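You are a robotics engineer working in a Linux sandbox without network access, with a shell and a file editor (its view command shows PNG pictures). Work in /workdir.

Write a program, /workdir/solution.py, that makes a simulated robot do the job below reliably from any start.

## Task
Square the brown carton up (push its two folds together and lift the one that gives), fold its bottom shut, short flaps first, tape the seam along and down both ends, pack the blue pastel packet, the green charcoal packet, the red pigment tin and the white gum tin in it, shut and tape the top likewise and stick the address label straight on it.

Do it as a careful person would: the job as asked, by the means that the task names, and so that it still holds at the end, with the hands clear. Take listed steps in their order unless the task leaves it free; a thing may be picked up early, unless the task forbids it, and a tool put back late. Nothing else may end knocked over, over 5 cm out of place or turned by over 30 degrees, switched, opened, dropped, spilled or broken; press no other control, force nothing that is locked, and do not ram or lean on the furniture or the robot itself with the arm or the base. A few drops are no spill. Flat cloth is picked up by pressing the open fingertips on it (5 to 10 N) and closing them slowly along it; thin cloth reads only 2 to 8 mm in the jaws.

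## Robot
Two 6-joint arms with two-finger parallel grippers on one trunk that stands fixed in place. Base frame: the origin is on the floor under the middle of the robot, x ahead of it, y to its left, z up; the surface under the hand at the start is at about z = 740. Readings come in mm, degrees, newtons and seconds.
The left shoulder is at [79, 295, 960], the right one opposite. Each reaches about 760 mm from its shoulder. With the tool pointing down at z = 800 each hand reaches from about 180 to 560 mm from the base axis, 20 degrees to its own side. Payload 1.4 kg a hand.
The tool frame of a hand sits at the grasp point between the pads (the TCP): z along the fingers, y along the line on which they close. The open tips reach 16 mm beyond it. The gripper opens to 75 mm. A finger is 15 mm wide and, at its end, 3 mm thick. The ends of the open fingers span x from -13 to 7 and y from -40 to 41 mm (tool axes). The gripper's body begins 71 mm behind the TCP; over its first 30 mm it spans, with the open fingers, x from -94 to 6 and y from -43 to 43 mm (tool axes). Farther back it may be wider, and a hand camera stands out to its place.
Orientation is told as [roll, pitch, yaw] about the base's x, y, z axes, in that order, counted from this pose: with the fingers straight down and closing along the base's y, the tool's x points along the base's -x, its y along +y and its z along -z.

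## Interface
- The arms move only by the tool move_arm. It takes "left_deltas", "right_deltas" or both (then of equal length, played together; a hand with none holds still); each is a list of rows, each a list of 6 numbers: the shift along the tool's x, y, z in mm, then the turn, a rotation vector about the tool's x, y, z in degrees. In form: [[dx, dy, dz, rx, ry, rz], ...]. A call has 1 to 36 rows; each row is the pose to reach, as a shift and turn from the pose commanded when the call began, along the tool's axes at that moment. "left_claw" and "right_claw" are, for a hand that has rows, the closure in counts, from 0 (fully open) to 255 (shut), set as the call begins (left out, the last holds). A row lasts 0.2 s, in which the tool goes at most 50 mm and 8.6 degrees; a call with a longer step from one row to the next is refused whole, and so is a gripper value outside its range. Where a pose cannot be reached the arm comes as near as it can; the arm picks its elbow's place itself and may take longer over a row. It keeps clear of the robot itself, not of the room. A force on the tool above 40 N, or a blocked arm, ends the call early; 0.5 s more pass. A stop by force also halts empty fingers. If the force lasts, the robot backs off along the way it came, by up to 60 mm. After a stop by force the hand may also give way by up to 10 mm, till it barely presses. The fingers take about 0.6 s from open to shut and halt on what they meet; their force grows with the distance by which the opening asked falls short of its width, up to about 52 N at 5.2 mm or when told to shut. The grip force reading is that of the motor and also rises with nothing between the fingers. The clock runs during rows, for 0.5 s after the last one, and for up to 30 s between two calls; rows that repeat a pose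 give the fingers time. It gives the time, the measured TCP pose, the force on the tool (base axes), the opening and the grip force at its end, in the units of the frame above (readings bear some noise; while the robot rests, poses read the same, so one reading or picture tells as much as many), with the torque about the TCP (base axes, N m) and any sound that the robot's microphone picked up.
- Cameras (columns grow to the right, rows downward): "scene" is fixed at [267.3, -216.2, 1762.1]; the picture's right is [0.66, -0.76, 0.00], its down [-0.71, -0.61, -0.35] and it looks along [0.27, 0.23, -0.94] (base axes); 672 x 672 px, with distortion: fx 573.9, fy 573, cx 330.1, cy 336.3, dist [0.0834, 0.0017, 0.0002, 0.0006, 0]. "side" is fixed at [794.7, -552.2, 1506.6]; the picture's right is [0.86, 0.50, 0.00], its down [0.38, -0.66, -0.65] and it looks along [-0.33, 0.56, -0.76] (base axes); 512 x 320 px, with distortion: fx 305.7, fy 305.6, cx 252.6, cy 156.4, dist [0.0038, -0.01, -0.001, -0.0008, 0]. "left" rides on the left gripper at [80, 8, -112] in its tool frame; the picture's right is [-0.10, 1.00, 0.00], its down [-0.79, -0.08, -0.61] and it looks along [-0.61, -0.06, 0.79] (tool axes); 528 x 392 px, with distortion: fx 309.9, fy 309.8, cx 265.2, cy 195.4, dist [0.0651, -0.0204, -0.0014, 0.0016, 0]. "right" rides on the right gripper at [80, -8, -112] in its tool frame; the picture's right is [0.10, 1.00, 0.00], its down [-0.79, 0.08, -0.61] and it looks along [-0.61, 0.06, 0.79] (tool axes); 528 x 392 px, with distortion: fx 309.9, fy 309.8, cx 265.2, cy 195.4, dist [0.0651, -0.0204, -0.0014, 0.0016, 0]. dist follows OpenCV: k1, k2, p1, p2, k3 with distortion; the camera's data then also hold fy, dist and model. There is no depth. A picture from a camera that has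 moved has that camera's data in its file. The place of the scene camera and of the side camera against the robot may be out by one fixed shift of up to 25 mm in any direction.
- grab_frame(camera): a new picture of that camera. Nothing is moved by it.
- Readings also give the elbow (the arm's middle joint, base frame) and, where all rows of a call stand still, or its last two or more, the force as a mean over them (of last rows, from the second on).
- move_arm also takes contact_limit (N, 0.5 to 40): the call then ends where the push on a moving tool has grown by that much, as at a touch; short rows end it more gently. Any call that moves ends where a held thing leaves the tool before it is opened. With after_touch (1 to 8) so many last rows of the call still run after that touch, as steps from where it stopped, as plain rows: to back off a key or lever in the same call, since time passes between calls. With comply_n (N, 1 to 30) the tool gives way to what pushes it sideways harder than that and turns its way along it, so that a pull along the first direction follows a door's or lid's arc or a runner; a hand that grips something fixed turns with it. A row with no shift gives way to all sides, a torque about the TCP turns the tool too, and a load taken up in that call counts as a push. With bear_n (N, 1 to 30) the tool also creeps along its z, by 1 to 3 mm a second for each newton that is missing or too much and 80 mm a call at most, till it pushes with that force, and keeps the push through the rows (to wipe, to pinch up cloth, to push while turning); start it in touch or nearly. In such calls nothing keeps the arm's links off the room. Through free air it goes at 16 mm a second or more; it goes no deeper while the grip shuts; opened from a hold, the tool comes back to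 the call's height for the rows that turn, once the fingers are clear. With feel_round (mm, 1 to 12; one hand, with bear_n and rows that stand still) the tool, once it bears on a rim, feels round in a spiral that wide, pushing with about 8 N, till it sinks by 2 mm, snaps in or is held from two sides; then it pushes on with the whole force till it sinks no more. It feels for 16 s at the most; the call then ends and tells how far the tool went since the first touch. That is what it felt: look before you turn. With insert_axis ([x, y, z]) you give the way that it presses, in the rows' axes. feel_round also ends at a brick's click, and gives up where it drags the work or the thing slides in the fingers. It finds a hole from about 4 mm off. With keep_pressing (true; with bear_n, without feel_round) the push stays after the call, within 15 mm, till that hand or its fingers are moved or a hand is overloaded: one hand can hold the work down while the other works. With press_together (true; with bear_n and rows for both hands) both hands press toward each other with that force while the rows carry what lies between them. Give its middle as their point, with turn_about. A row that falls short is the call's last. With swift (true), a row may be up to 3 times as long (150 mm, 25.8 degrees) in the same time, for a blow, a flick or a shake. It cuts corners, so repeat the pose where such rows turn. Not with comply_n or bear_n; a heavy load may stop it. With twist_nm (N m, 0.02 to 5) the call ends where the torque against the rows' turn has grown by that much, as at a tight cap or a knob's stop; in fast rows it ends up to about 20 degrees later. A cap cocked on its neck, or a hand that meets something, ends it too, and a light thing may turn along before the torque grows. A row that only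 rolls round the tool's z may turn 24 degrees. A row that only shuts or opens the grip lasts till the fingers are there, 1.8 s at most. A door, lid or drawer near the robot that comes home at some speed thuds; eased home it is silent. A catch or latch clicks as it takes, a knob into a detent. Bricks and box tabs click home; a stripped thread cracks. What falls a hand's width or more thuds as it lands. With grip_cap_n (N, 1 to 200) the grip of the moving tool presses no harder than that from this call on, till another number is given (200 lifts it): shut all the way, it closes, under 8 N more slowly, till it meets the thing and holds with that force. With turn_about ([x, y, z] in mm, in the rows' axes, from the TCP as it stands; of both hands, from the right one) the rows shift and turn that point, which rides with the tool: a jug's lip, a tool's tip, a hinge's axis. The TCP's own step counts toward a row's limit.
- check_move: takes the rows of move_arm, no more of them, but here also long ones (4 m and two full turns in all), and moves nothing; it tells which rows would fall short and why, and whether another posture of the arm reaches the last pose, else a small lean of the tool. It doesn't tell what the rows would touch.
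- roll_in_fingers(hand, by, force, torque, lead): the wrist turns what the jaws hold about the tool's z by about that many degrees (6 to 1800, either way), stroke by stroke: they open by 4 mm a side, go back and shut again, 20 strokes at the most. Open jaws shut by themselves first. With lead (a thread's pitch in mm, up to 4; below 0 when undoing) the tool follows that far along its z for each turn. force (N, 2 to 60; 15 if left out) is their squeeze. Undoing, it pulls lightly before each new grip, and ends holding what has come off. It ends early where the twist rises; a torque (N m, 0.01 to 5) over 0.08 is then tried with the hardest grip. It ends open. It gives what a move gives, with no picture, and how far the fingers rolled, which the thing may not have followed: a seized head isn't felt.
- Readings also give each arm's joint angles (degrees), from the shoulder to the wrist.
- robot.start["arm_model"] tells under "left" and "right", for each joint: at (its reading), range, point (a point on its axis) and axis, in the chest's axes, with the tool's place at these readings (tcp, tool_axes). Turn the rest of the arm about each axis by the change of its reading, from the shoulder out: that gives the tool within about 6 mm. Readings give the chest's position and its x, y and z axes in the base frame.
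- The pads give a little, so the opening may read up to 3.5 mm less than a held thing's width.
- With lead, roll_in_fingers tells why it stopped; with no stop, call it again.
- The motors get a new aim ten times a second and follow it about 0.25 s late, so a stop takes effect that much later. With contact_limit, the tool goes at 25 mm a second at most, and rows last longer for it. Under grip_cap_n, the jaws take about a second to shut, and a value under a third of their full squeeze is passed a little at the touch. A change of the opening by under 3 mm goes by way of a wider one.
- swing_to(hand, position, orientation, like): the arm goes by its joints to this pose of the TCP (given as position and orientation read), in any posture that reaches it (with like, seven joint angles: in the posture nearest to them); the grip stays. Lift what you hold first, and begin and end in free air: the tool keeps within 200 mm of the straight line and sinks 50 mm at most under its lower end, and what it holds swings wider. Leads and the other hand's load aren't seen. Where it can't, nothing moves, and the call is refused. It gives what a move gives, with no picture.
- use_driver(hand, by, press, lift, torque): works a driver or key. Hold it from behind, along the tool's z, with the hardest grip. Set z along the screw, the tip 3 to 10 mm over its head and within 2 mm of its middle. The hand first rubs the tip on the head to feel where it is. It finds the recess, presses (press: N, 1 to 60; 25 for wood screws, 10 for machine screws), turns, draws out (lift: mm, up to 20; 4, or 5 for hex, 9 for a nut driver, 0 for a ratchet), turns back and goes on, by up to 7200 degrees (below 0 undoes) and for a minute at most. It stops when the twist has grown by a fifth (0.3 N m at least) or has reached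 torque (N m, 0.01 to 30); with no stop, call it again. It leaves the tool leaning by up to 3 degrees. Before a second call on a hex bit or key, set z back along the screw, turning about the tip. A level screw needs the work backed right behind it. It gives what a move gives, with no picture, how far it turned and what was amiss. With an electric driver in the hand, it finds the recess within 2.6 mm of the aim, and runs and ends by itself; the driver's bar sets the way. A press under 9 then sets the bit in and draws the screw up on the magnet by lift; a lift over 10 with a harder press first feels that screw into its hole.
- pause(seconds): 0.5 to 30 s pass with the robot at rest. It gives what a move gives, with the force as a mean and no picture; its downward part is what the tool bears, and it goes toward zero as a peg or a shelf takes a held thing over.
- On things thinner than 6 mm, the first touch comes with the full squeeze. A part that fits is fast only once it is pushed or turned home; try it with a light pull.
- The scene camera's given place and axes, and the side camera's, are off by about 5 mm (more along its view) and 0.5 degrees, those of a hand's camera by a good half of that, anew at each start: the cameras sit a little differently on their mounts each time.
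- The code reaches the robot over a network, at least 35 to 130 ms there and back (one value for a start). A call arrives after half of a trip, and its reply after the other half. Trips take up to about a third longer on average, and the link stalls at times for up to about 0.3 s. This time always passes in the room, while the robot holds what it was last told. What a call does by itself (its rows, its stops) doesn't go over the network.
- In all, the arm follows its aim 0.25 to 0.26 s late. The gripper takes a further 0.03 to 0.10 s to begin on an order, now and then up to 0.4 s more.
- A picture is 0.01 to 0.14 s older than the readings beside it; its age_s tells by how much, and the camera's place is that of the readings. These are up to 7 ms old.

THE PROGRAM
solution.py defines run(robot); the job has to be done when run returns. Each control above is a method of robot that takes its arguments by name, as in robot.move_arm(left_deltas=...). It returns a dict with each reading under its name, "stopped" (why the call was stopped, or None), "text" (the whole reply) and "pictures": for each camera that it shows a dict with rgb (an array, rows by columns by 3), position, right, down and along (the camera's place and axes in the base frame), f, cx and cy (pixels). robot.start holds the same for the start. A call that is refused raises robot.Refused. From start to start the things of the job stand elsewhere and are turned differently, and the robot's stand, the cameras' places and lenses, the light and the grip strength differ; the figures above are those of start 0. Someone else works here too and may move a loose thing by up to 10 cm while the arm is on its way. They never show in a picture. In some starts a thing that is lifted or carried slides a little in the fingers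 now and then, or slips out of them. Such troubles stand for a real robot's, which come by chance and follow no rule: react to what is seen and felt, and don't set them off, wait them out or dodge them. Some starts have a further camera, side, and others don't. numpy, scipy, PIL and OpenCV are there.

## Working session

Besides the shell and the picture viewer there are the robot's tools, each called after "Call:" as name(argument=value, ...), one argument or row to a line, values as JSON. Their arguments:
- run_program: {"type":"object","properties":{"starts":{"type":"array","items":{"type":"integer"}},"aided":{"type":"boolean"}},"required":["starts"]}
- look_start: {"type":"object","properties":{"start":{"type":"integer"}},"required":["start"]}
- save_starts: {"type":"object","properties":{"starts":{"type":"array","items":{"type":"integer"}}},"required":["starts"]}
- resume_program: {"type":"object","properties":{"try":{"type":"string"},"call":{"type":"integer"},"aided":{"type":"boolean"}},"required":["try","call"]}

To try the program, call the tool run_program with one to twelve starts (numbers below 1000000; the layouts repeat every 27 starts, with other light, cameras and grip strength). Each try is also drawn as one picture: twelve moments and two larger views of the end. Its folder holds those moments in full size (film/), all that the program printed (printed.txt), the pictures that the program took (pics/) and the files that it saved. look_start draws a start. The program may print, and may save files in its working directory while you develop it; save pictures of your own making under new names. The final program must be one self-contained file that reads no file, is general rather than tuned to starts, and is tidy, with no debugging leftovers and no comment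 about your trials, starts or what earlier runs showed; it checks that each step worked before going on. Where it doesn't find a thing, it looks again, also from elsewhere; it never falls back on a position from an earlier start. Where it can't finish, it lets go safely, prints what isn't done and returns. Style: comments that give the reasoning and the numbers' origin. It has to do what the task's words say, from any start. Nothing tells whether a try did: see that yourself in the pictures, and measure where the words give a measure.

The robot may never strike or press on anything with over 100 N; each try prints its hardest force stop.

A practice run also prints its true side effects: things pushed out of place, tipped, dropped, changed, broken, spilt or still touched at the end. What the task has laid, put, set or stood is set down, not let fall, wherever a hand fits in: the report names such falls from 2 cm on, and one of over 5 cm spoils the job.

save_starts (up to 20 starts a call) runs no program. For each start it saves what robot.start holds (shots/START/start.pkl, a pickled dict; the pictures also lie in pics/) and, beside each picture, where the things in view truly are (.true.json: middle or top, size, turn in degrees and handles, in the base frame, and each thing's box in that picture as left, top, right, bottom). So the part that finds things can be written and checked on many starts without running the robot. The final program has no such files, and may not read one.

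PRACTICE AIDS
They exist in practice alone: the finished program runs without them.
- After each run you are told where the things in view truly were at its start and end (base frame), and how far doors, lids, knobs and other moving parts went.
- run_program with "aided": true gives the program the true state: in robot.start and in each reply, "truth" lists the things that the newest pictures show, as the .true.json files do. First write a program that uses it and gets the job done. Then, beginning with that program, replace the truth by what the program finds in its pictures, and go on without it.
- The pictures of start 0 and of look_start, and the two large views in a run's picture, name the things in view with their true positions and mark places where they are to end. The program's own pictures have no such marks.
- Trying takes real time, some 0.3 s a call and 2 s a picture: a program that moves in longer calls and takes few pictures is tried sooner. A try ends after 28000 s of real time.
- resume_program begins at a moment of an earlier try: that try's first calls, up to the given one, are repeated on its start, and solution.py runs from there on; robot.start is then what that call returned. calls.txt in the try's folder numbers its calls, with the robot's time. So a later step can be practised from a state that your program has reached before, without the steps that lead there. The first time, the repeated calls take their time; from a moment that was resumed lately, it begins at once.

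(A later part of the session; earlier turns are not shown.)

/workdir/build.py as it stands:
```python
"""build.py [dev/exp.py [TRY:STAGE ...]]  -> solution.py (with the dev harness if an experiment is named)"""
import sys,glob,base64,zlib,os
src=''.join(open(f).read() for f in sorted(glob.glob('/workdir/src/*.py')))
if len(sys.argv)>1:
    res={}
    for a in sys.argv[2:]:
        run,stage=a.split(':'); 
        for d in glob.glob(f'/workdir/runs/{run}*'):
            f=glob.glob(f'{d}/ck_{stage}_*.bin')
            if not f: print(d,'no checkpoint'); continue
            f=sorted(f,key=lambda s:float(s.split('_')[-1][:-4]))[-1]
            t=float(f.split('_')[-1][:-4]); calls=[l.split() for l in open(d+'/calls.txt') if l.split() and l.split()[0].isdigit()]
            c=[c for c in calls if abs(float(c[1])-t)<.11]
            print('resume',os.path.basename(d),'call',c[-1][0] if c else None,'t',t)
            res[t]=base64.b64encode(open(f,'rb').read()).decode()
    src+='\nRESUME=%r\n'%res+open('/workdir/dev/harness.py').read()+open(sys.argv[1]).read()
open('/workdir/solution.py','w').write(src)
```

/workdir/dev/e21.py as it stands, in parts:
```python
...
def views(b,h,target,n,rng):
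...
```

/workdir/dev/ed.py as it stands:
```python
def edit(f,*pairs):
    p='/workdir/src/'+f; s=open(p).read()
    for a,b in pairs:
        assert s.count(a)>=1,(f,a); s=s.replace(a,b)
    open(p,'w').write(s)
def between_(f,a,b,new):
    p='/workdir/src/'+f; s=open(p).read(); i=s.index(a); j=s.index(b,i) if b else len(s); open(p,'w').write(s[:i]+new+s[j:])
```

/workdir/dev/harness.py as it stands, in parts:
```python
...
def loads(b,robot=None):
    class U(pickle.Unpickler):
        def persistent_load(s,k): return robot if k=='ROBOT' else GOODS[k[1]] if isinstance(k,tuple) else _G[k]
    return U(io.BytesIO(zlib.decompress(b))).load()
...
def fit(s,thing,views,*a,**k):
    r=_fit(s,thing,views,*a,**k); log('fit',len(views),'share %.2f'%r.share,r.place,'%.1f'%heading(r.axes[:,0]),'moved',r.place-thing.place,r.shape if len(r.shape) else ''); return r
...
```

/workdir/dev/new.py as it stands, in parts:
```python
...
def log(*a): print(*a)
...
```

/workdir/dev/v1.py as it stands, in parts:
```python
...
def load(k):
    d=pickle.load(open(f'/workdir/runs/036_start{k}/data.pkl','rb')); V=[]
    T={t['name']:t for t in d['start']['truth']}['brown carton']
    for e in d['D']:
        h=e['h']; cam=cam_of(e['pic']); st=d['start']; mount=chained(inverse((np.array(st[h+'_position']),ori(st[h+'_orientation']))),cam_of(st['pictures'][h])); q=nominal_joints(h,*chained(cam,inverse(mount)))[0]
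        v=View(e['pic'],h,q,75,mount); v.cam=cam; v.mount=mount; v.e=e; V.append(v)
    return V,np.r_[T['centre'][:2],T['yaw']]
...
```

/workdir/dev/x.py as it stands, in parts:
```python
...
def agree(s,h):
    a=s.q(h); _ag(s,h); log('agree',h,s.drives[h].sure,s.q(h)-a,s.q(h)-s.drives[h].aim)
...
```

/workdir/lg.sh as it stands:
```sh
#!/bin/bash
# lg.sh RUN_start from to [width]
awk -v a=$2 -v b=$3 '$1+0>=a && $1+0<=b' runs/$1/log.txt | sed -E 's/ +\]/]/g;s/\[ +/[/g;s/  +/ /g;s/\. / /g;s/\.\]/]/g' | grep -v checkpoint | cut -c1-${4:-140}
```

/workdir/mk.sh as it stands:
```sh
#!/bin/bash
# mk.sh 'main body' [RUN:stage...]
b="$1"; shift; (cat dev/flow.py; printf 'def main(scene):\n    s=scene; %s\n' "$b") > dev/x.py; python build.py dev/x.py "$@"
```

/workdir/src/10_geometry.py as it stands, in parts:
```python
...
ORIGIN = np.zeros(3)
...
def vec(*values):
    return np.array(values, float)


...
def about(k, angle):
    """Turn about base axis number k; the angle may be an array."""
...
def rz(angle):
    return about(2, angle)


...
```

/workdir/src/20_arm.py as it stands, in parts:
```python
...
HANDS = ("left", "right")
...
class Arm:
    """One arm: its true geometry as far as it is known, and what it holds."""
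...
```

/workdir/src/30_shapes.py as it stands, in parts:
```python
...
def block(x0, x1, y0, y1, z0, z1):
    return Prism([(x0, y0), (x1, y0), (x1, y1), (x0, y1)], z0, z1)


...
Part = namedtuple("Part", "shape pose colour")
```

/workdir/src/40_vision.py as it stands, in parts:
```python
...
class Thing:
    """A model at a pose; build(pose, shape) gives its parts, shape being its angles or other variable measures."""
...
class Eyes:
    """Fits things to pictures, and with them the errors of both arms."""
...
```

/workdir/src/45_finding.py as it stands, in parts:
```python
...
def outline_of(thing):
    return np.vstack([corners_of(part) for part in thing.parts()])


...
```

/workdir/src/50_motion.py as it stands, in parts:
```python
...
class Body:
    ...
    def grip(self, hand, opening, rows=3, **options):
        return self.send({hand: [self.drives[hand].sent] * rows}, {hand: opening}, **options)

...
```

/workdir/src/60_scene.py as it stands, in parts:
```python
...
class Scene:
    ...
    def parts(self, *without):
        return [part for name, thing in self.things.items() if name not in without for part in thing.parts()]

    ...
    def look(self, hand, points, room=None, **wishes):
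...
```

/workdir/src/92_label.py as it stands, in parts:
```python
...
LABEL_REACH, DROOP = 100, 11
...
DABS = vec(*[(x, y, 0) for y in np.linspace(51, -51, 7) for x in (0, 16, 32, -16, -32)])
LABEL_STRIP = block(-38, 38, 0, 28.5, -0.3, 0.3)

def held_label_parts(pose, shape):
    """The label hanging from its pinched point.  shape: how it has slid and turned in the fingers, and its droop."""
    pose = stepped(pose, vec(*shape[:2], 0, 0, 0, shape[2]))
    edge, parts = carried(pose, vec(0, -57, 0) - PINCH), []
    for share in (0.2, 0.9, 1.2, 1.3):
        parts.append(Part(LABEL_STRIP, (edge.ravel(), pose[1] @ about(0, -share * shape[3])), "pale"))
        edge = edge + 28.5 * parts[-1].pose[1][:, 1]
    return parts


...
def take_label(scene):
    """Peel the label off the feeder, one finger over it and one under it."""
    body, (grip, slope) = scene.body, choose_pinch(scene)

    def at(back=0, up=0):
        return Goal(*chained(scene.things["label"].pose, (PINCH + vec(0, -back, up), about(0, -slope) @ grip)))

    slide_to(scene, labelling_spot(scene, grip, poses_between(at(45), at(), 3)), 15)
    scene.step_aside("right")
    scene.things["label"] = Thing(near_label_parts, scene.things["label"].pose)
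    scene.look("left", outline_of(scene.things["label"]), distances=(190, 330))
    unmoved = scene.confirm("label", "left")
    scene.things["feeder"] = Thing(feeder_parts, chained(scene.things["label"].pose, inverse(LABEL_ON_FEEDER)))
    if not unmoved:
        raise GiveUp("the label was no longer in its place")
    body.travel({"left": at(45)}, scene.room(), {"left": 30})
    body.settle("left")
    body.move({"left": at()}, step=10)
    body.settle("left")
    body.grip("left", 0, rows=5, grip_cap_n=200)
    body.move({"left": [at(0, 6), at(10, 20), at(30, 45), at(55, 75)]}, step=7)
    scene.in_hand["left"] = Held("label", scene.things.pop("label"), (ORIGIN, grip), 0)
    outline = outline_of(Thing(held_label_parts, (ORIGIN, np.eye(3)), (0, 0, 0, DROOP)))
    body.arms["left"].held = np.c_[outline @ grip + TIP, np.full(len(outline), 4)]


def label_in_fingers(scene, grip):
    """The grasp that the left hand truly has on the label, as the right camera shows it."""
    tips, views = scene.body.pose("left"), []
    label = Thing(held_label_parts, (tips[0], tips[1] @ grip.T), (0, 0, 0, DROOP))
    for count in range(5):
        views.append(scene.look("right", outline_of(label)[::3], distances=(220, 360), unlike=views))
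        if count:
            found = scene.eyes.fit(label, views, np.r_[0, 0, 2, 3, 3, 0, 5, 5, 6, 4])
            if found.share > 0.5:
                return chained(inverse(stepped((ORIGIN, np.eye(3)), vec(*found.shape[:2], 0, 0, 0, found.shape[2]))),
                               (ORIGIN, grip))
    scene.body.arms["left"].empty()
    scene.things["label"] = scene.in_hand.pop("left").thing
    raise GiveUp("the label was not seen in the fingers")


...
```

View /workdir/v/a.png

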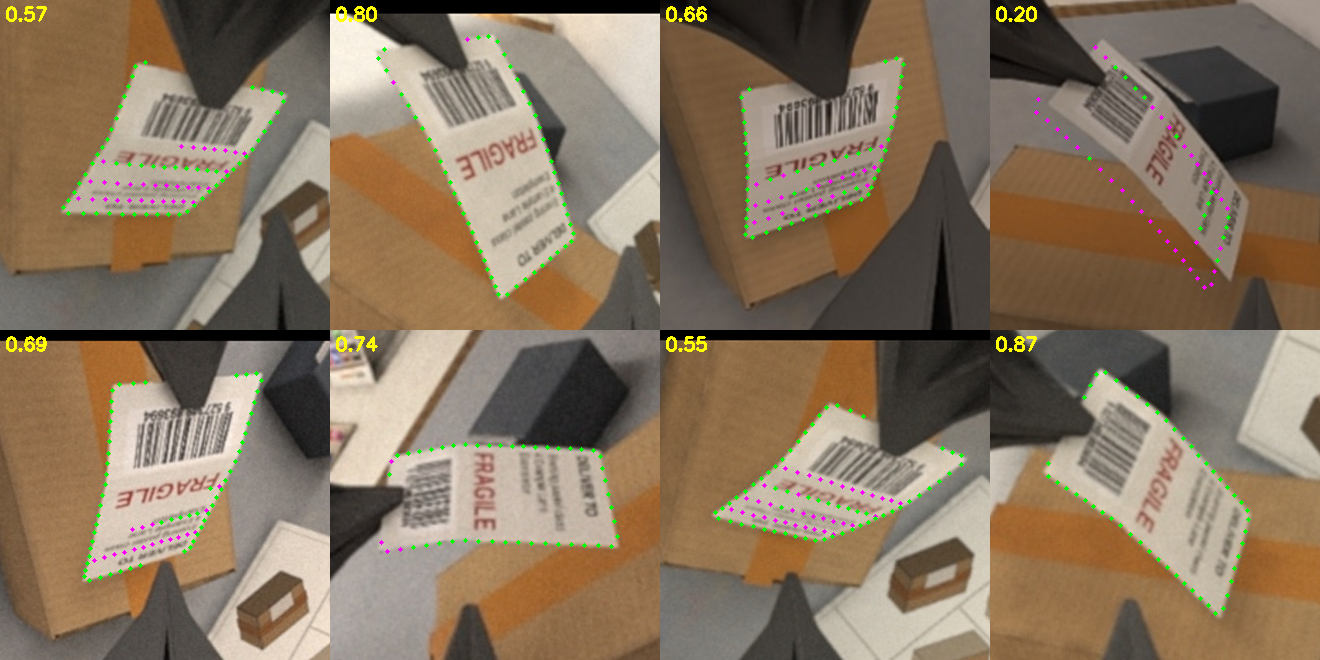

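```bash
cd /workdir; cat > /tmp/e.py <<'E'
exec(open('/workdir/dev/ed.py').read())
edit('92_label.py',
('LABEL_STRIP = block(-38, 38, 0, 28.5, -0.3, 0.3)','LABEL_STRIP = block(-38, 38, 0, 19, -0.7, 0.7)\nHANGING = vec(0, 0, 0, 3, 11, 16)'),
('''and its droop."""''','''and its droop at three places."""'''),
('''    for share in (0.2, 0.9, 1.2, 1.3):
        parts.append(Part(LABEL_STRIP, (edge.ravel(), pose[1] @ about(0, -share * shape[3])), "pale"))
        edge = edge + 28.5 * parts[-1].pose[1][:, 1]
''','''    for droop in np.interp(range(6), [0, 1, 2, 5], [0, *shape[3:]]):
        parts.append(Part(LABEL_STRIP, (edge.ravel(), pose[1] @ about(0, -droop)), "pale"))
        edge = edge + 19 * parts[-1].pose[1][:, 1]
'''),
('(ORIGIN, np.eye(3)), (0, 0, 0, DROOP)))','(ORIGIN, np.eye(3)), HANGING))'),
('tips[1] @ grip.T), (0, 0, 0, DROOP))','tips[1] @ grip.T), HANGING)'),
('''    for count in range(5):
        views.append(scene.look("right", outline_of(label)[::3], distances=(220, 360), unlike=views))
        if count:
            found = scene.eyes.fit(label, views, np.r_[0, 0, 2, 3, 3, 0, 5, 5, 6, 4])
            if found.share > 0.5:
''','''    # The more views there are, the less it matters that one of them does not agree.
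    for enough in (None, 0.55, 0.48, 0.4, 0.25):
        views.append(scene.look("right", outline_of(label)[::5], distances=(220, 360), unlike=views))
        if enough:
            found = scene.eyes.fit(label, views, np.r_[0, 0, 2, 3, 3, 0, 5, 5, 6, 3, 3, 3])
            if found.share > enough:
'''))
E
python /tmp/e.py
cat > dev/t21.py <<'E'
exec(open('/workdir/dev/new.py').read())
import re
CASES=pickle.load(open('/workdir/dev/labcases.pkl','rb'))
for run,bs,_ in CASES:
    if run[-2:] not in('27','21','14','19','44'): continue
    out=[loads(b) for b in bs]
    L=[l for l in open(f'/workdir/runs/{run}/log.txt',errors='ignore') if ' fit ' in l and len(l.split('] [')[-1].split())==4 and 'moved' in l and l.count('[')==3]
    l=L[0]; m=re.match(r'\S+ fit (\d) share (\S+) \[(.*?)\] (\S+) moved \[(.*?)\] \[(.*)\]',l)
    place=np.array(m[3].split(),float)-np.array(m[5].split(),float); hd=float(m[4])
    arms={h:Arm(h) for h in HANDS}
    for h in HANDS: arms[h].errors=out[-1][1][h]
    E=Eyes(arms); E.cov=out[-1][2]
    pose=(place,rz(hd)@about(0,-35))
    for n in range(2,len(out)+1):
      V=[o[0] for o in out][:n]
      b=E.fit(Thing(held_label_parts,pose,HANGING),V,np.r_[0,0,2,3,3,0,5,5,6,3,3,3])
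      print(run,n,'new %.2f'%b.share,b.shape,b.place-place)
E
python dev/t21.py; grep -a -A12 "held\|label_in" runs/069_start14/log.txt | head -0; ./lg.sh 069_start14 1325 1360 200
```

```text
067_start19 2 new 0.68 [ 2.81  7.72  0.74  2.85  9.53 15.55] [ 0.    0.   -0.84]
067_start21 2 new 0.47 [-1.69  1.02  2.33  4.85  6.49 16.35] [0.   0.   0.19]
069_start14 2 new 0.57 [-1.86  0.42  0.71  4.28  8.15 16.51] [0.   0.   0.72]
071_start44 2 new 0.66 [-1.35 -1.34 -0.05  1.55 12.32 16.01] [0.  0.  0.7]
074_start27 2 new 0.47 [ 1.55 -0.03 -0.31  3.4   9.9  15.65] [ 0.  0. -1.]
074_start27 3 new 0.38 [ 1.55 -0.03 -0.31  3.4   9.9  15.65] [ 0.  0. -1.]
074_start27 4 new 0.44 [ 1.28 -0.07 -0.44  4.75  6.76 16.38] [ 0.    0.   -1.35]
074_start27 5 new 0.48 [ 1.25  0.15 -0.54  3.55  8.12 16.97] [ 0.   0.  -1.4]
074_start44 2 new 0.67 [ 2.03  2.39 -0.66  2.   11.82 15.96] [0.   0.   0.81]
1340.8 fit 2 share 0.53 [444.4 -190.8 959.4] -130.8 moved [0 0 1.2] [-1.7 0.1 0.5 14.9]
1340.8 fit 2 share 0.00 [477.9 -169.1 794] -41.6 moved [0 0 0] [92.2 90 90 90 90 90 90 90 90]
1345.5 fit 3 share 0.40 [477.7 -169.5 794] -41.8 moved [-0.2 -0.4 0] [92.2 90 90 90 90 90 90 90 90]
1348.5 fit 4 share 0.46 [477.5 -169.2 794] -41.7 moved [-0.4 -0.1 0] [92.2 90 90 90 90 90 90 90 90]
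1352.9 fit 5 share 0.49 [477.6 -169.1 794] -41.7 moved [-0.3 -0 0] [92.2 90 90 90 90 90 90 90 90]
1357.1 fit 6 share 0.52 [477.6 -169.5 794] -41.7 moved [-0.3 -0.4 0] [92.2 90 90 90 90 90 90 90 90]
```

```bash
cd /workdir; cat src/75_opening.py src/95_run.py
```

```text
# ---------------------------------------------------------------- making the carton up

# Where the fingertips press on the flat carton to slide it: on its two upper walls, well apart.
FLAT_TIPS = {"left": vec((-40, 20, 11)), "right": vec((190, 20, 13))}


def lay_out(scene):
    """Bring the flat carton to where both hands can get at its folds."""
    for _ in range(3):
        now, best = squaring_merit(scene, tuple(map(np.array, zip(scene.things["carton"].pose, scene.squaring_spot))))
        if now > best - 0.7:
            return
        drag(scene, "carton", FLAT_TIPS, scene.squaring_spot, 6)


def carton_guesses(scene):
    return dict.fromkeys([scene.things["carton"], *scene.carton_doubts])


def see_carton(scene, shift=10, corner=3, flaps=10, hands=HANDS, from_here=False):
    """Fit the carton to a picture from each of the hands, and to further ones if those leave a doubt."""
    old, views = scene.things["carton"], []
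    spread = np.r_[shift, shift, 0, 0, 0, shift / 2.5, corner, np.zeros(4), np.full(4, flaps)]
    points = outline_of(old)[::3]
    for count, hand in enumerate(3 * hands):
        stay = from_here and count < len(hands)
        views.append(scene.picture(hand) if stay else scene.look(hand, points, distances=(300, 480), unlike=views))
        if count + 1 >= len(hands):
            # A fit only reaches some 20 degrees from where it begins, so the other possible states are tried too.
            # Little shows of a flap that is folded in, so it takes more than a few points to overrule the expected state.
            fits = [scene.eyes.fit(guess, views, spread) for guess in carton_guesses(scene)]
            found = max(fits, key=lambda fit: fit.support + 8 * (fit is fits[0]))
            if found.share > 0.5:
                scene.things["carton"], scene.carton_doubts = found, []
                return found
    scene.carton_doubts = scene.carton_doubts or [old]
    raise GiveUp("the carton was not seen as expected")


def find_carton(scene):
    """Find the carton anew after a mishap, in whichever of its possible states fits best."""
    guesses, views = carton_guesses(scene), []
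    points = np.vstack([outline_of(guess) for guess in guesses])
    low, high = points.min(0) - 50, points.max(0) + 30
    room = Room([*scene.parts("carton"), fixed(block(*np.c_[low, high].ravel()))])
    for hand in 2 * HANDS:
        scene.step_aside(*HANDS)
        for _ in range(2):
            views.append(scene.look(hand, points[::len(points) // 24], room, distances=(350, 520), unlike=views))
        fits = []
        for guess in guesses:
            spread = np.r_[20, 20, 0, 0, 0, 8, 10, np.zeros(4), np.full(4, 15 * (guess.build is carton_parts))]
            nearby = next(candidates(scene.eyes, views, guess, np.arange(-32, 33, 8), scene.edges, scene.parts("carton")))[0]
            fits += [scene.eyes.fit(start, views, spread) for start in (guess, nearby)]
        found = max(fits, key=lambda fit: fit.support)
        if found.share > 0.5 and len(views) > 2:
            scene.things["carton"], scene.carton_doubts = found, []
            return
    raise GiveUp("the carton was not found")


# The push that turns the walls is great while they lie flat and falls as they rise: corner angles and newtons.
OPENING_PUSH = np.array([(0, 25), (10, 22), (20, 15), (30, 8), (45, 4), (60, 2), (75, 1), (108, 1), (114, 0)])
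# Slid so far to the right, the carton stays clear of the feeder and within the right hand's reach as it leans over.
SLIDE = 110


def fold_goal(thing, hand, angle, slide=0, up=0, out=0, share=1):
    """Where a hand works on its fold of the lying carton at a corner angle, and its push."""
    u, v, _ = thing.axes.T
    push = -SIDE[hand] * np.interp(angle, *OPENING_PUSH.T) * u
    if hand == "left":
        # It holds the left fold back till the wall above that begins to lean over it.
        along, height = np.interp(angle, [108, 120, 135], [-123, -193, -263]), np.interp(angle, [108, 120, 135], [3, 63, 133])
        lean, down = np.interp(angle, [85, 100], [35, 48]), np.interp(angle, [20, 35], [3, 1]) * (slide == 0)
        up += 12 * (slide > 0)
    else:
        # Leaning over the fold, the finger keeps it from riding up and off the tip.
        along, height = WIDTH * vec(*cs(angle)) + (115, np.interp(angle, [0, 10, 95, 135], [3, -10, -8, -14]))
        lean, down = np.interp(angle, [20, 85, 110, 135], [25, 10, 30, 35]), 2 * ramp(angle, 70, 100)
    # Once it is off the table, the right hand also points away from the robot, which eases its reach.
    forward = 20 * ramp(angle, 30, 75) * (hand == "right")
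    return Goal(thing.place + (along + slide + SIDE[hand] * out) * u + (height + up) * Z,
                turn(v, -lean) @ axes_from(-Z, -v) @ about(1, -forward), share * (push - down * Z))


def squared(thing):
    """The lying carton as it comes to rest after it has been pressed open."""
    return thing.changed(np.r_[0.85 * SLIDE * thing.axes[:, 0], 0, 0, 0, 88 - thing.shape[CORNER], np.zeros(8)])


def press_open(scene, widest):
    """Push the two folds together and lead the right one, which gives, up and over to the widest angle."""
    body, start = scene.body, scene.things["carton"].shape[CORNER] - FLAT_CORNER

    def goals(angle, **changes):
        return {hand: fold_goal(scene.things["carton"], hand, angle, **changes) for hand in HANDS}

    def follow(*stages):
        body.move({hand: [stage[hand] for stage in stages] for hand in HANDS}, rows=3)

    def lag():
        return sum(SIDE[hand] * (body.pose(hand)[0] - body.aim(hand).place) @ u for hand in HANDS)

    u = scene.things["carton"].axes[:, 0]
    scene.carton_doubts = [scene.things["carton"].changed(np.r_[share * SLIDE * u, 0, 0, 0, corner - start, np.zeros(8)])
                           for corner, share in ((0, 0), (25, 0), (55, 0), (85, 0.8))]
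    body.travel(goals(start, up=70, out=17), scene.room(), dict.fromkeys(HANDS, 75))
    if not scene.confirm("carton", *HANDS):
        raise GiveUp("the carton was no longer in its place")
    body.move(goals(start, up=20, out=17, share=0), dict.fromkeys(HANDS, 0), step=12)
    body.settle(*HANDS)
    # The fingertips feel for the table, so as to catch folds that are only 7 mm thick.
    body.move({hand: goal._replace(force=-2 * Z) for hand, goal in goals(start, out=17).items()}, rows=6)
    follow(goals(start, share=0.2), goals(start, share=0.6), goals(start))
    follow(*[goals(max(angle, start)) for angle in (10, 20, 30, 45, 60, 75, 85)])
    # A stiff carton is first lifted flat; the hands then lag, and press the harder till it gives.
    for share in (1, 4, 7, 10):
        if lag() > 40:
            follow(goals(85, share=share))
    if abs(lag()) > 45:
        raise GiveUp("the carton did not open between the fingertips")
    follow(*[goals(85, slide=slide) for slide in (1, SLIDE / 2, SLIDE)])
    follow(*[goals(angle, slide=SLIDE) for angle in (95, 108, 114, 120, (120 + widest) / 2, widest)])
    body.wait(4)
    body.move({"right": [goals(angle, slide=SLIDE, up=out / 2, out=out, share=0)["right"]
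                         for angle, out in ((120, 0), (105, 5), (90, 15), (80, 50))]})
    scene.things["carton"] = squared(scene.things["carton"])


def standing(pose, corner, lower, upper):
    """The carton with an open or shut end on a table pose; lower and upper are the folds of short and long flaps."""
    foot = HEIGHT / 2 + (FLAP if lower[1] == 0 else BOARD)
    return Thing(carton_parts, (pose[0] + foot * Z, pose[1]), np.r_[corner, lower[::-1] * 2, upper[::-1] * 2])


def swing_up(thing, spot, along, pitch):
    """Poses of the fingertips as they stand the lying carton on the spot, holding its flap 30 mm from the edge."""
    tilts, pivot = np.r_[0:91:10, 90], vec(0, HEIGHT / 2 + FLAP, 0)
    hinge = vec(WIDTH * cs(thing.shape[CORNER])[0] + along, -HEIGHT / 2, WIDTH + 1.5 * BOARD)
    # The wrist's range has them bend the flap out at first and in at the end, which about cancels.
    axes = about(0, -np.r_[np.linspace(pitch, 78, 10), 62]) @ axes_from(Y, X)
    tips = about(0, -tilts) @ (hinge - pivot) - (FLAP - 30) * axes[:, :, 2]
    # In the last pose they have let go and drawn back.
    tips[-1] = tips[-2] + 44 * Z
    # The edge that the carton turns on would jam if pushed, so it is drawn and lifted to its place in the first half.
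    tips[:, 2] += np.interp(tilts, [10, 30, 50, 60, 80], [0, 8, 8, 4, 0])
    begin, end = chained(thing.pose, (pivot, np.eye(3))), chained(spot, (-(WIDTH / 2 + BOARD) * Y, np.eye(3)))
    places, axes = chained(stepped(begin, np.outer(ramp(tilts, 0, 50), pose_step(begin, end))), (tips, axes))
    # In the first pose the open jaws stand off the flap's edge.
    before = places[0] - 38 * thing.axes[:, 1] + (11 - (FLAP - 30) * cs(pitch)[1]) * Z
    return np.vstack([before, places]), axes[np.r_[0, :len(axes)]]


def stand_up(scene):
    """Lift the squared carton by its upper near flap, so that it swings over and stands on its top flaps."""
    body, thing, room = scene.body, scene.things["carton"], scene.room("carton")
    choices, scores = [], []
    # It is set down as near to the folding spot as the right hand reaches.
    for right, along, pitch in zip(*grid(np.arange(0, 241, 20), np.arange(-60, 61, 30), [32, 40, 46])):
        spot = scene.folding_spot[0] - right * Y, scene.folding_spot[1]
        choices.append((spot, *swing_up(thing, spot, along, pitch)))
        scores.append(ease(body.arms["right"], *choices[-1][1:], room).min()
                      - right / 160 - pitch / 20 - (abs(along) > 30) - (pitch > 40))
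    spot, places, axes = choices[best_of(scores, "lift the carton by its flap")[0]]
    body.travel({"left": ASIDE, "right": Goal(places[0], axes[0])}, scene.room(), {"right": 57})
    body.settle("right")
    body.move({"right": Goal(places[0] + 32 * thing.axes[:, 1] - 11 * Z)}, step=10)
    body.move({"right": Goal(places[1])}, {"right": 0}, rows=6, grip_cap_n=200)
    if not 0.5 < body.opening("right") < 7:
        raise GiveUp("the flap to lift the carton by was missed")
    scene.carton_doubts = [thing, standing(spot, thing.shape[CORNER], (0, 0), (0, 0))]
    body.move({"right": map(Goal, places[2:-1], axes[2:-1])}, step=15)
    scene.things["carton"] = scene.carton_doubts[-1]
    body.grip("right", 45)
    body.move({"right": Goal(places[-1], axes[-1])}, step=15)


# ---------------------------------------------------------------- the job

def draw_back(scene):
    """End all pushes and raise the hands off the work; turning the shoulders up is possible from any posture."""
    body = scene.body
    with suppress(GiveUp):
        body.move({hand: Goal(*body.pose(hand)) for hand in HANDS}, rows=2)
    for hand in HANDS:
        if hand not in scene.in_hand:
            body.grip(hand, body.opening(hand) + 15)
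    body.play({hand: (between(body.q(hand), body.q(hand) - vec(0, 16, -4, 0, 0, 0), 8).clip(*RANGE.T), np.zeros((8, 3)))
               for hand in HANDS})


def recover(scene):
    """After a mishap: put back what the hands still hold, and find what they have lost or may have moved."""
    for hand in [hand for hand in scene.in_hand if not scene.holds(hand)]:
        scene.lost[hand] = scene.in_hand.pop(hand), scene.body.pose(hand)[0]
        scene.body.arms[hand].empty()
    draw_back(scene)
    for hand, held in list(scene.in_hand.items()):
        if held.name == "gun":
            put_gun_back(scene)
        elif held.name in GOODS:
            place, axes = chained(held.thing.pose, held.grasp)
            scene.body.travel({hand: Goal(place + 55 * Z, axes)}, scene.room())
            set_down(scene, hand, held.thing.pose)
    if scene.carton_doubts:
        find_carton(scene)
    for hand, (held, place) in list(scene.lost.items()):
        areas = [(hand, patch(*spot[:2], 250, 250)) for spot in (place, held.thing.place, place)]
        scene.body.grip(hand, 75)
        scene.hunt(held.name, [], areas + WHOLE_TABLE)
        del scene.lost[hand]


def attempt(scene, step, *details):
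    """Do a step, and again after a mishap."""
    for count in range(4):
        try:
            if count:
                recover(scene)
            return step(scene, *details)
        except (GiveUp, scene.body.robot.Refused) as mishap:
            if count == 3:
                raise GiveUp(mishap) from None
            print(f"{mishap}; trying again")


def find_everything(scene):
    scene.things.clear()
    survey(scene)
    choose_places(scene)


def clear_the_table(scene):
    for name in sorted(GOODS, key=lambda name: norm(scene.things[name].place - shoulder("left"))):
        attempt(scene, park, name)


def square_up(scene):
    if scene.things["carton"].shape[CORNER] < 10:
        lay_out(scene)
    if scene.things["carton"].shape[CORNER] < 82:
        press_open(scene, 142)
        if see_carton(scene, 15, 8, 0).shape[CORNER] < 82:
            raise GiveUp("the carton sprang back")


def stand_carton(scene):
    if scene.things["carton"].build is lying_carton_parts:
        stand_up(scene)
        if see_carton(scene, 15).build is lying_carton_parts:
            raise GiveUp("the carton did not stay standing")


def fold_flaps(scene, creasing, least):
    crease(scene, creasing)
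    if see_carton(scene).shape[TOP][list(creasing.flaps.values())].min() < least:
        raise GiveUp("a flap sprang back")


def fold_short_flaps(scene):
    slide_to(scene, scene.folding_spot, 100 if scene.turned_over else 45)
    for k in LONG.flaps.values():
        ease_outward(scene, k)
    fold_flaps(scene, SHORT, 70)


def fold_long_flaps(scene):
    slide_to(scene, scene.taping_spots[scene.turned_over], 20)
    fold_flaps(scene, LONG, 35)


def tape_shut(scene):
    slide_to(scene, scene.taping_spots[scene.turned_over], 35)
    tape_seam(scene)
    flaps = see_carton(scene, flaps=4).shape[TOP]
    if flaps[::2].min() < 70 or not all(tape_shows(scene, hand) for hand in HANDS):
        raise GiveUp("the tape does not show all along the seam and down both ends")
    scene.things["carton"].shape[TOP] = 90


def pack_goods(scene):
    for name in GOODS:
        if name not in scene.packed:
            slide_to(scene, scene.packing_spot, 25 if scene.packed else 15)
            attempt(scene, pack, name)


def return_gun(scene):
    shift_gun(scene, tuple(part[None] for part in scene.gun_home), 0)


JOB = [("find the things", find_everything), ("clear the table", clear_the_table), ("square the carton up", square_up),
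       ("stand the carton up", stand_carton), ("fold the short bottom flaps", fold_short_flaps),
       ("fold the long bottom flaps", fold_long_flaps), ("tape the bottom", tape_shut), ("turn the carton over", turn_over),
       ("pack the goods", pack_goods), ("fold the short top flaps", fold_short_flaps),
       ("fold the long top flaps", fold_long_flaps), ("tape the top", tape_shut), ("put the gun back", return_gun),
       ("lay the label on", lay_label), ("press the label on", press_label)]


def run(robot):
    scene = Scene(robot)
    for count, (_, step) in enumerate(JOB):
        try:
            attempt(scene, step)
        except GiveUp as mishap:
            print(f"Gave up, as {mishap}.  Not done: " + ", ".join(name for name, _ in JOB[count:]) + ".")
            with suppress(GiveUp, robot.Refused):
                recover(scene)
            return
    with suppress(GiveUp, robot.Refused):
        scene.step_aside(*HANDS)
```

```bash
cd /workdir; ./mk.sh "WATCH[0]=('follow','crease','ease_outward'); stages(s,5 if NOW[0]<600 else 10)" 074_start51:03 074_start35:03 074_start32:08; cat dev/flow.py
```

```text
resume 074_start51 call 135 t 257.9
resume 074_start35 call 167 t 316.6
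resume 074_start32 call 459 t 822.7
for n in('draw_near','shift_good','drag','press_open','crease','carry_carton','ready_gun','take_gun','put_gun','pack','recover','find_carton','take_label','tape_seam'): traced(n)
WATCH[0]=('roll',)
_ag=Body.agree
def agree(s,h):
    a=s.q(h); _ag(s,h); log('agree',h,s.drives[h].sure,s.q(h)-a,s.q(h)-s.drives[h].aim)
Body.agree=agree
_al=Body.allowed
def allowed(s,h,g):
    r=_al(s,h,g); log('allowed',r,s.q('left').round()); return r
Body.allowed=allowed
def lt():
    t=TRUTH.get('address label'); c,R,_=ctruth()
    if not t or c is None: return None
    U=rz(heading(R[:,0])); return 'label',I((t['centre']-c)@U),'yaw',round(wrap(t['yaw']-heading(R[:,0]),180)),'tilt',t['tilt'],t['foot_top_z'],round(NOW[0]-t['t'])
def stages(scene,upto=99):
    for k,(name,f) in enumerate(JOB[:upto]):
        if k>=getattr(scene,'done',0):
            attempt(scene,f); scene.done=k+1; checkpoint(scene,'%02d'%k); pr(scene.body,name,[])
    log(lt())
_ts=tape_shows
def tape_shows(s,h):
    r=_ts(s,h); log('tape_shows',h,r); return r
```

Call:
resume_program(
  try="074_start51",
  call=135,
  aided=true,
)

```text
start 51: the program ran to its end; ended at 834 s after 139 calls; force stops 0; side effects: none; picture: runs/076_start51/film.png
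truly, at the start (base frame, mm): brown carton middle [422.0, -66.0, 742.0], turned -76.0 degrees; blue pastel packet middle [485.0, 226.0, 752.0], turned 111.0 degrees; brown carton inside top [379.0, -77.0, 828.0], turned -76.0 degrees; green charcoal packet middle [371.0, 140.0, 751.0], turned -116.0 degrees; red pigment tin middle [594.0, 139.0, 761.0], turned -25.0 degrees; white gum tin middle [688.0, 16.0, 758.0], turned 163.0 degrees; address label middle [609.0, 274.0, 815.0], turned -74.0 degrees; brown carton left bottom flap middle [326.0, -54.0, 749.0], turned to 0.0 degrees (shut 90.0, open 0.0); brown carton front bottom flap middle [331.0, -89.0, 742.0], turned to 0.0 degrees (shut 90.0, open 0.0); brown carton left wall middle [414.0, -32.0, 749.0], turned to 2.0 degrees (shut 90.0, open 0.0); brown carton back bottom flap middle [372.0, -254.0, 752.0], turned to 0.0 degrees (shut 90.0, open 0.0); brown carton back wall middle [463.0, -231.0, 752.0], turned to 178.0 degrees (shut 90.0, open 0.0); brown carton right bottom flap middle [384.0, -287.0, 745.0], turned to -0.0 degrees (shut 90.0, open 0.0); brown carton left top flap middle [501.0, -11.0, 749.0], turned to 0.0 degrees (shut 90.0, open 0.0); brown carton front top flap middle [513.0, -44.0, 742.0], turned to 0.0 degrees (shut 90.0, open 0.0); brown carton right wall middle [471.0, -265.0, 745.0], turned to 2.0 degrees (shut 90.0, open 0.0)
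truly, at the end (base frame, mm): brown carton middle [285.0, -35.0, 876.0], turned -30.0 degrees; blue pastel packet middle [485.0, 226.0, 752.0], turned 111.0 degrees; brown carton inside top [328.0, 40.0, 921.0], turned -30.0 degrees; address label middle [609.0, 274.0, 815.0], turned -74.0 degrees; brown carton right bottom flap middle [470.0, -68.0, 966.0], turned to 1.3 degrees (shut 90.0, open 0.0); brown carton front bottom flap middle [279.0, -44.0, 968.0], turned to -13.7 degrees (shut 90.0, open 0.0); brown carton back bottom flap middle [448.0, 23.0, 970.0], turned to -1.7 degrees (shut 90.0, open 0.0); brown carton right wall middle [470.0, -68.0, 876.0], turned to 48.8 degrees (shut 90.0, open 0.0); brown carton left bottom flap middle [263.0, 52.0, 966.0], turned to 4.9 degrees (shut 90.0, open 0.0); brown carton back wall middle [448.0, 23.0, 876.0], turned to 131.2 degrees (shut 90.0, open 0.0); brown carton left wall middle [262.0, 56.0, 876.0], turned to 48.8 degrees (shut 90.0, open 0.0); brown carton right top flap middle [471.0, -69.0, 786.0], turned to -0.9 degrees (shut 90.0, open 0.0); brown carton front top flap middle [282.0, -40.0, 782.0], turned to -8.4 degrees (shut 90.0, open 0.0); brown carton back top flap middle [448.0, 23.0, 783.0], turned to 0.6 degrees (shut 90.0, open 0.0); brown carton left top flap middle [262.0, 57.0, 786.0], turned to -0.8 degrees (shut 90.0, open 0.0)
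truly, parts that move: brown carton left bottom flap turns from 90 (shut) to 0 (open) degrees: 0 at the start, 0 to 12.8 on the way, 4.9 at the end; brown carton front bottom flap turns from 90 (shut) to 0 (open) degrees: 0 at the start, -28.3 to 0.8 on the way, -13.7 at the end; brown carton left wall turns from 90 (shut) to 0 (open) degrees: 2 at the start, 2 to 89.2 on the way, 48.8 at the end; brown carton back bottom flap turns from 90 (shut) to 0 (open) degrees: 0 at the start, -11.3 to 2.1 on the way, -1.7 at the end; brown carton back wall turns from 90 (shut) to 0 (open) degrees: 178 at the start, 90.8 to 178 on the way, 131.2 at the end; brown carton right bottom flap turns from 90 (shut) to 0 (open) degrees: -0 at the start, -0 to 10.2 on the way, 1.3 at the end; brown carton left top flap turns from 90 (shut) to 0 (open) degrees: 0 at the start, -0.8 to 0.9 on the way, -0.8 at the end; brown carton front top flap turns from 90 (shut) to 0 (open) degrees: 0 at the start, -22.2 to 1.5 on the way, -8.4 at the end
the carton was not seen as expected; trying again
the carton was not found; trying again
the carton was not found; trying again
FAILED at 833.9 <run_path>.GiveUp: the carton was not found
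```

Call:
resume_program(
  try="074_start35",
  call=167,
  aided=true,
)

```text
start 35: the program ran to its end; ended at 544 s after 98 calls; force stops 1, the hardest at 40 N; side effects: none; picture: runs/077_start35/film.png
truly, at the start (base frame, mm): brown carton middle [446.0, -180.0, 742.0], turned -78.0 degrees; blue pastel packet middle [469.0, 41.0, 752.0], turned -90.0 degrees; brown carton inside top [403.0, -189.0, 828.0], turned -78.0 degrees; green charcoal packet middle [380.0, 20.0, 751.0], turned 56.0 degrees; red pigment tin middle [734.0, -86.0, 761.0], turned -86.0 degrees; white gum tin middle [549.0, 23.0, 758.0], turned 138.0 degrees; address label middle [659.0, 73.0, 815.0], turned -120.0 degrees; brown carton left bottom flap middle [351.0, -165.0, 749.0], turned to 0.0 degrees (shut 90.0, open 0.0); brown carton front bottom flap middle [355.0, -200.0, 742.0], turned to 0.0 degrees (shut 90.0, open 0.0); brown carton left wall middle [439.0, -146.0, 749.0], turned to 2.0 degrees (shut 90.0, open 0.0); brown carton back bottom flap middle [391.0, -366.0, 752.0], turned to 0.0 degrees (shut 90.0, open 0.0); brown carton left top flap middle [527.0, -126.0, 749.0], turned to 0.0 degrees (shut 90.0, open 0.0); brown carton back wall middle [483.0, -346.0, 752.0], turned to 178.0 degrees (shut 90.0, open 0.0); brown carton right bottom flap middle [402.0, -399.0, 745.0], turned to -0.0 degrees (shut 90.0, open 0.0); brown carton front top flap middle [538.0, -160.0, 742.0], turned to 0.0 degrees (shut 90.0, open 0.0); brown carton right wall middle [490.0, -380.0, 745.0], turned to 2.0 degrees (shut 90.0, open 0.0)
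truly, at the end (base frame, mm): brown carton middle [290.0, -107.0, 872.0], turned -86.0 degrees; blue pastel packet middle [384.0, 361.0, 752.0], turned -90.0 degrees; brown carton inside top [375.0, -101.0, 919.0], turned -86.0 degrees; green charcoal packet middle [487.0, 348.0, 751.0], turned 60.0 degrees; red pigment tin middle [411.0, 255.0, 761.0], turned -26.0 degrees; white gum tin middle [496.0, 239.0, 758.0], turned -175.0 degrees; address label middle [659.0, 73.0, 815.0], turned -120.0 degrees; brown carton front bottom flap middle [286.0, -107.0, 966.0], turned to -1.4 degrees (shut 90.0, open 0.0); brown carton left bottom flap middle [369.0, -24.0, 907.0], turned to 108.7 degrees (shut 90.0, open 0.0); brown carton left wall middle [369.0, 17.0, 874.0], turned to 87.6 degrees (shut 90.0, open 0.0); brown carton back bottom flap middle [472.0, -102.0, 969.0], turned to -14.9 degrees (shut 90.0, open 0.0); brown carton back wall middle [463.0, -103.0, 877.0], turned to 92.4 degrees (shut 90.0, open 0.0); brown carton right bottom flap middle [382.0, -186.0, 907.0], turned to 108.8 degrees (shut 90.0, open 0.0); brown carton left top flap middle [371.0, 16.0, 784.0], turned to 1.4 degrees (shut 90.0, open 0.0); brown carton right wall middle [384.0, -226.0, 875.0], turned to 87.6 degrees (shut 90.0, open 0.0); brown carton front top flap middle [292.0, -107.0, 778.0], turned to 0.5 degrees (shut 90.0, open 0.0)
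truly, parts that move: brown carton left bottom flap turns from 90 (shut) to 0 (open) degrees: 0 at the start, 0 to 172 on the way, 108.7 at the end; brown carton front bottom flap turns from 90 (shut) to 0 (open) degrees: 0 at the start, -7.9 to 0 on the way, -1.4 at the end; brown carton left wall turns from 90 (shut) to 0 (open) degrees: 2 at the start, 2 to 135 on the way, 87.6 at the end; brown carton back bottom flap turns from 90 (shut) to 0 (open) degrees: 0 at the start, -32.6 to 12 on the way, -14.9 at the end; brown carton left top flap turns from 90 (shut) to 0 (open) degrees: 0 at the start, -1.5 to 1.6 on the way, 1.4 at the end; brown carton back wall turns from 90 (shut) to 0 (open) degrees: 178 at the start, 45 to 178 on the way, 92.4 at the end; brown carton right bottom flap turns from 90 (shut) to 0 (open) degrees: -0 at the start, -0 to 159.1 on the way, 108.8 at the end; brown carton front top flap turns from 90 (shut) to 0 (open) degrees: 0 at the start, 0 to 2.2 on the way, 0.5 at the end
a move was stopped: stopped in row 4 (right hand): the force on the tool passed its limit at 40 N (the readings are from after the stop); the commanded pose is now the measured one; trying again
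```

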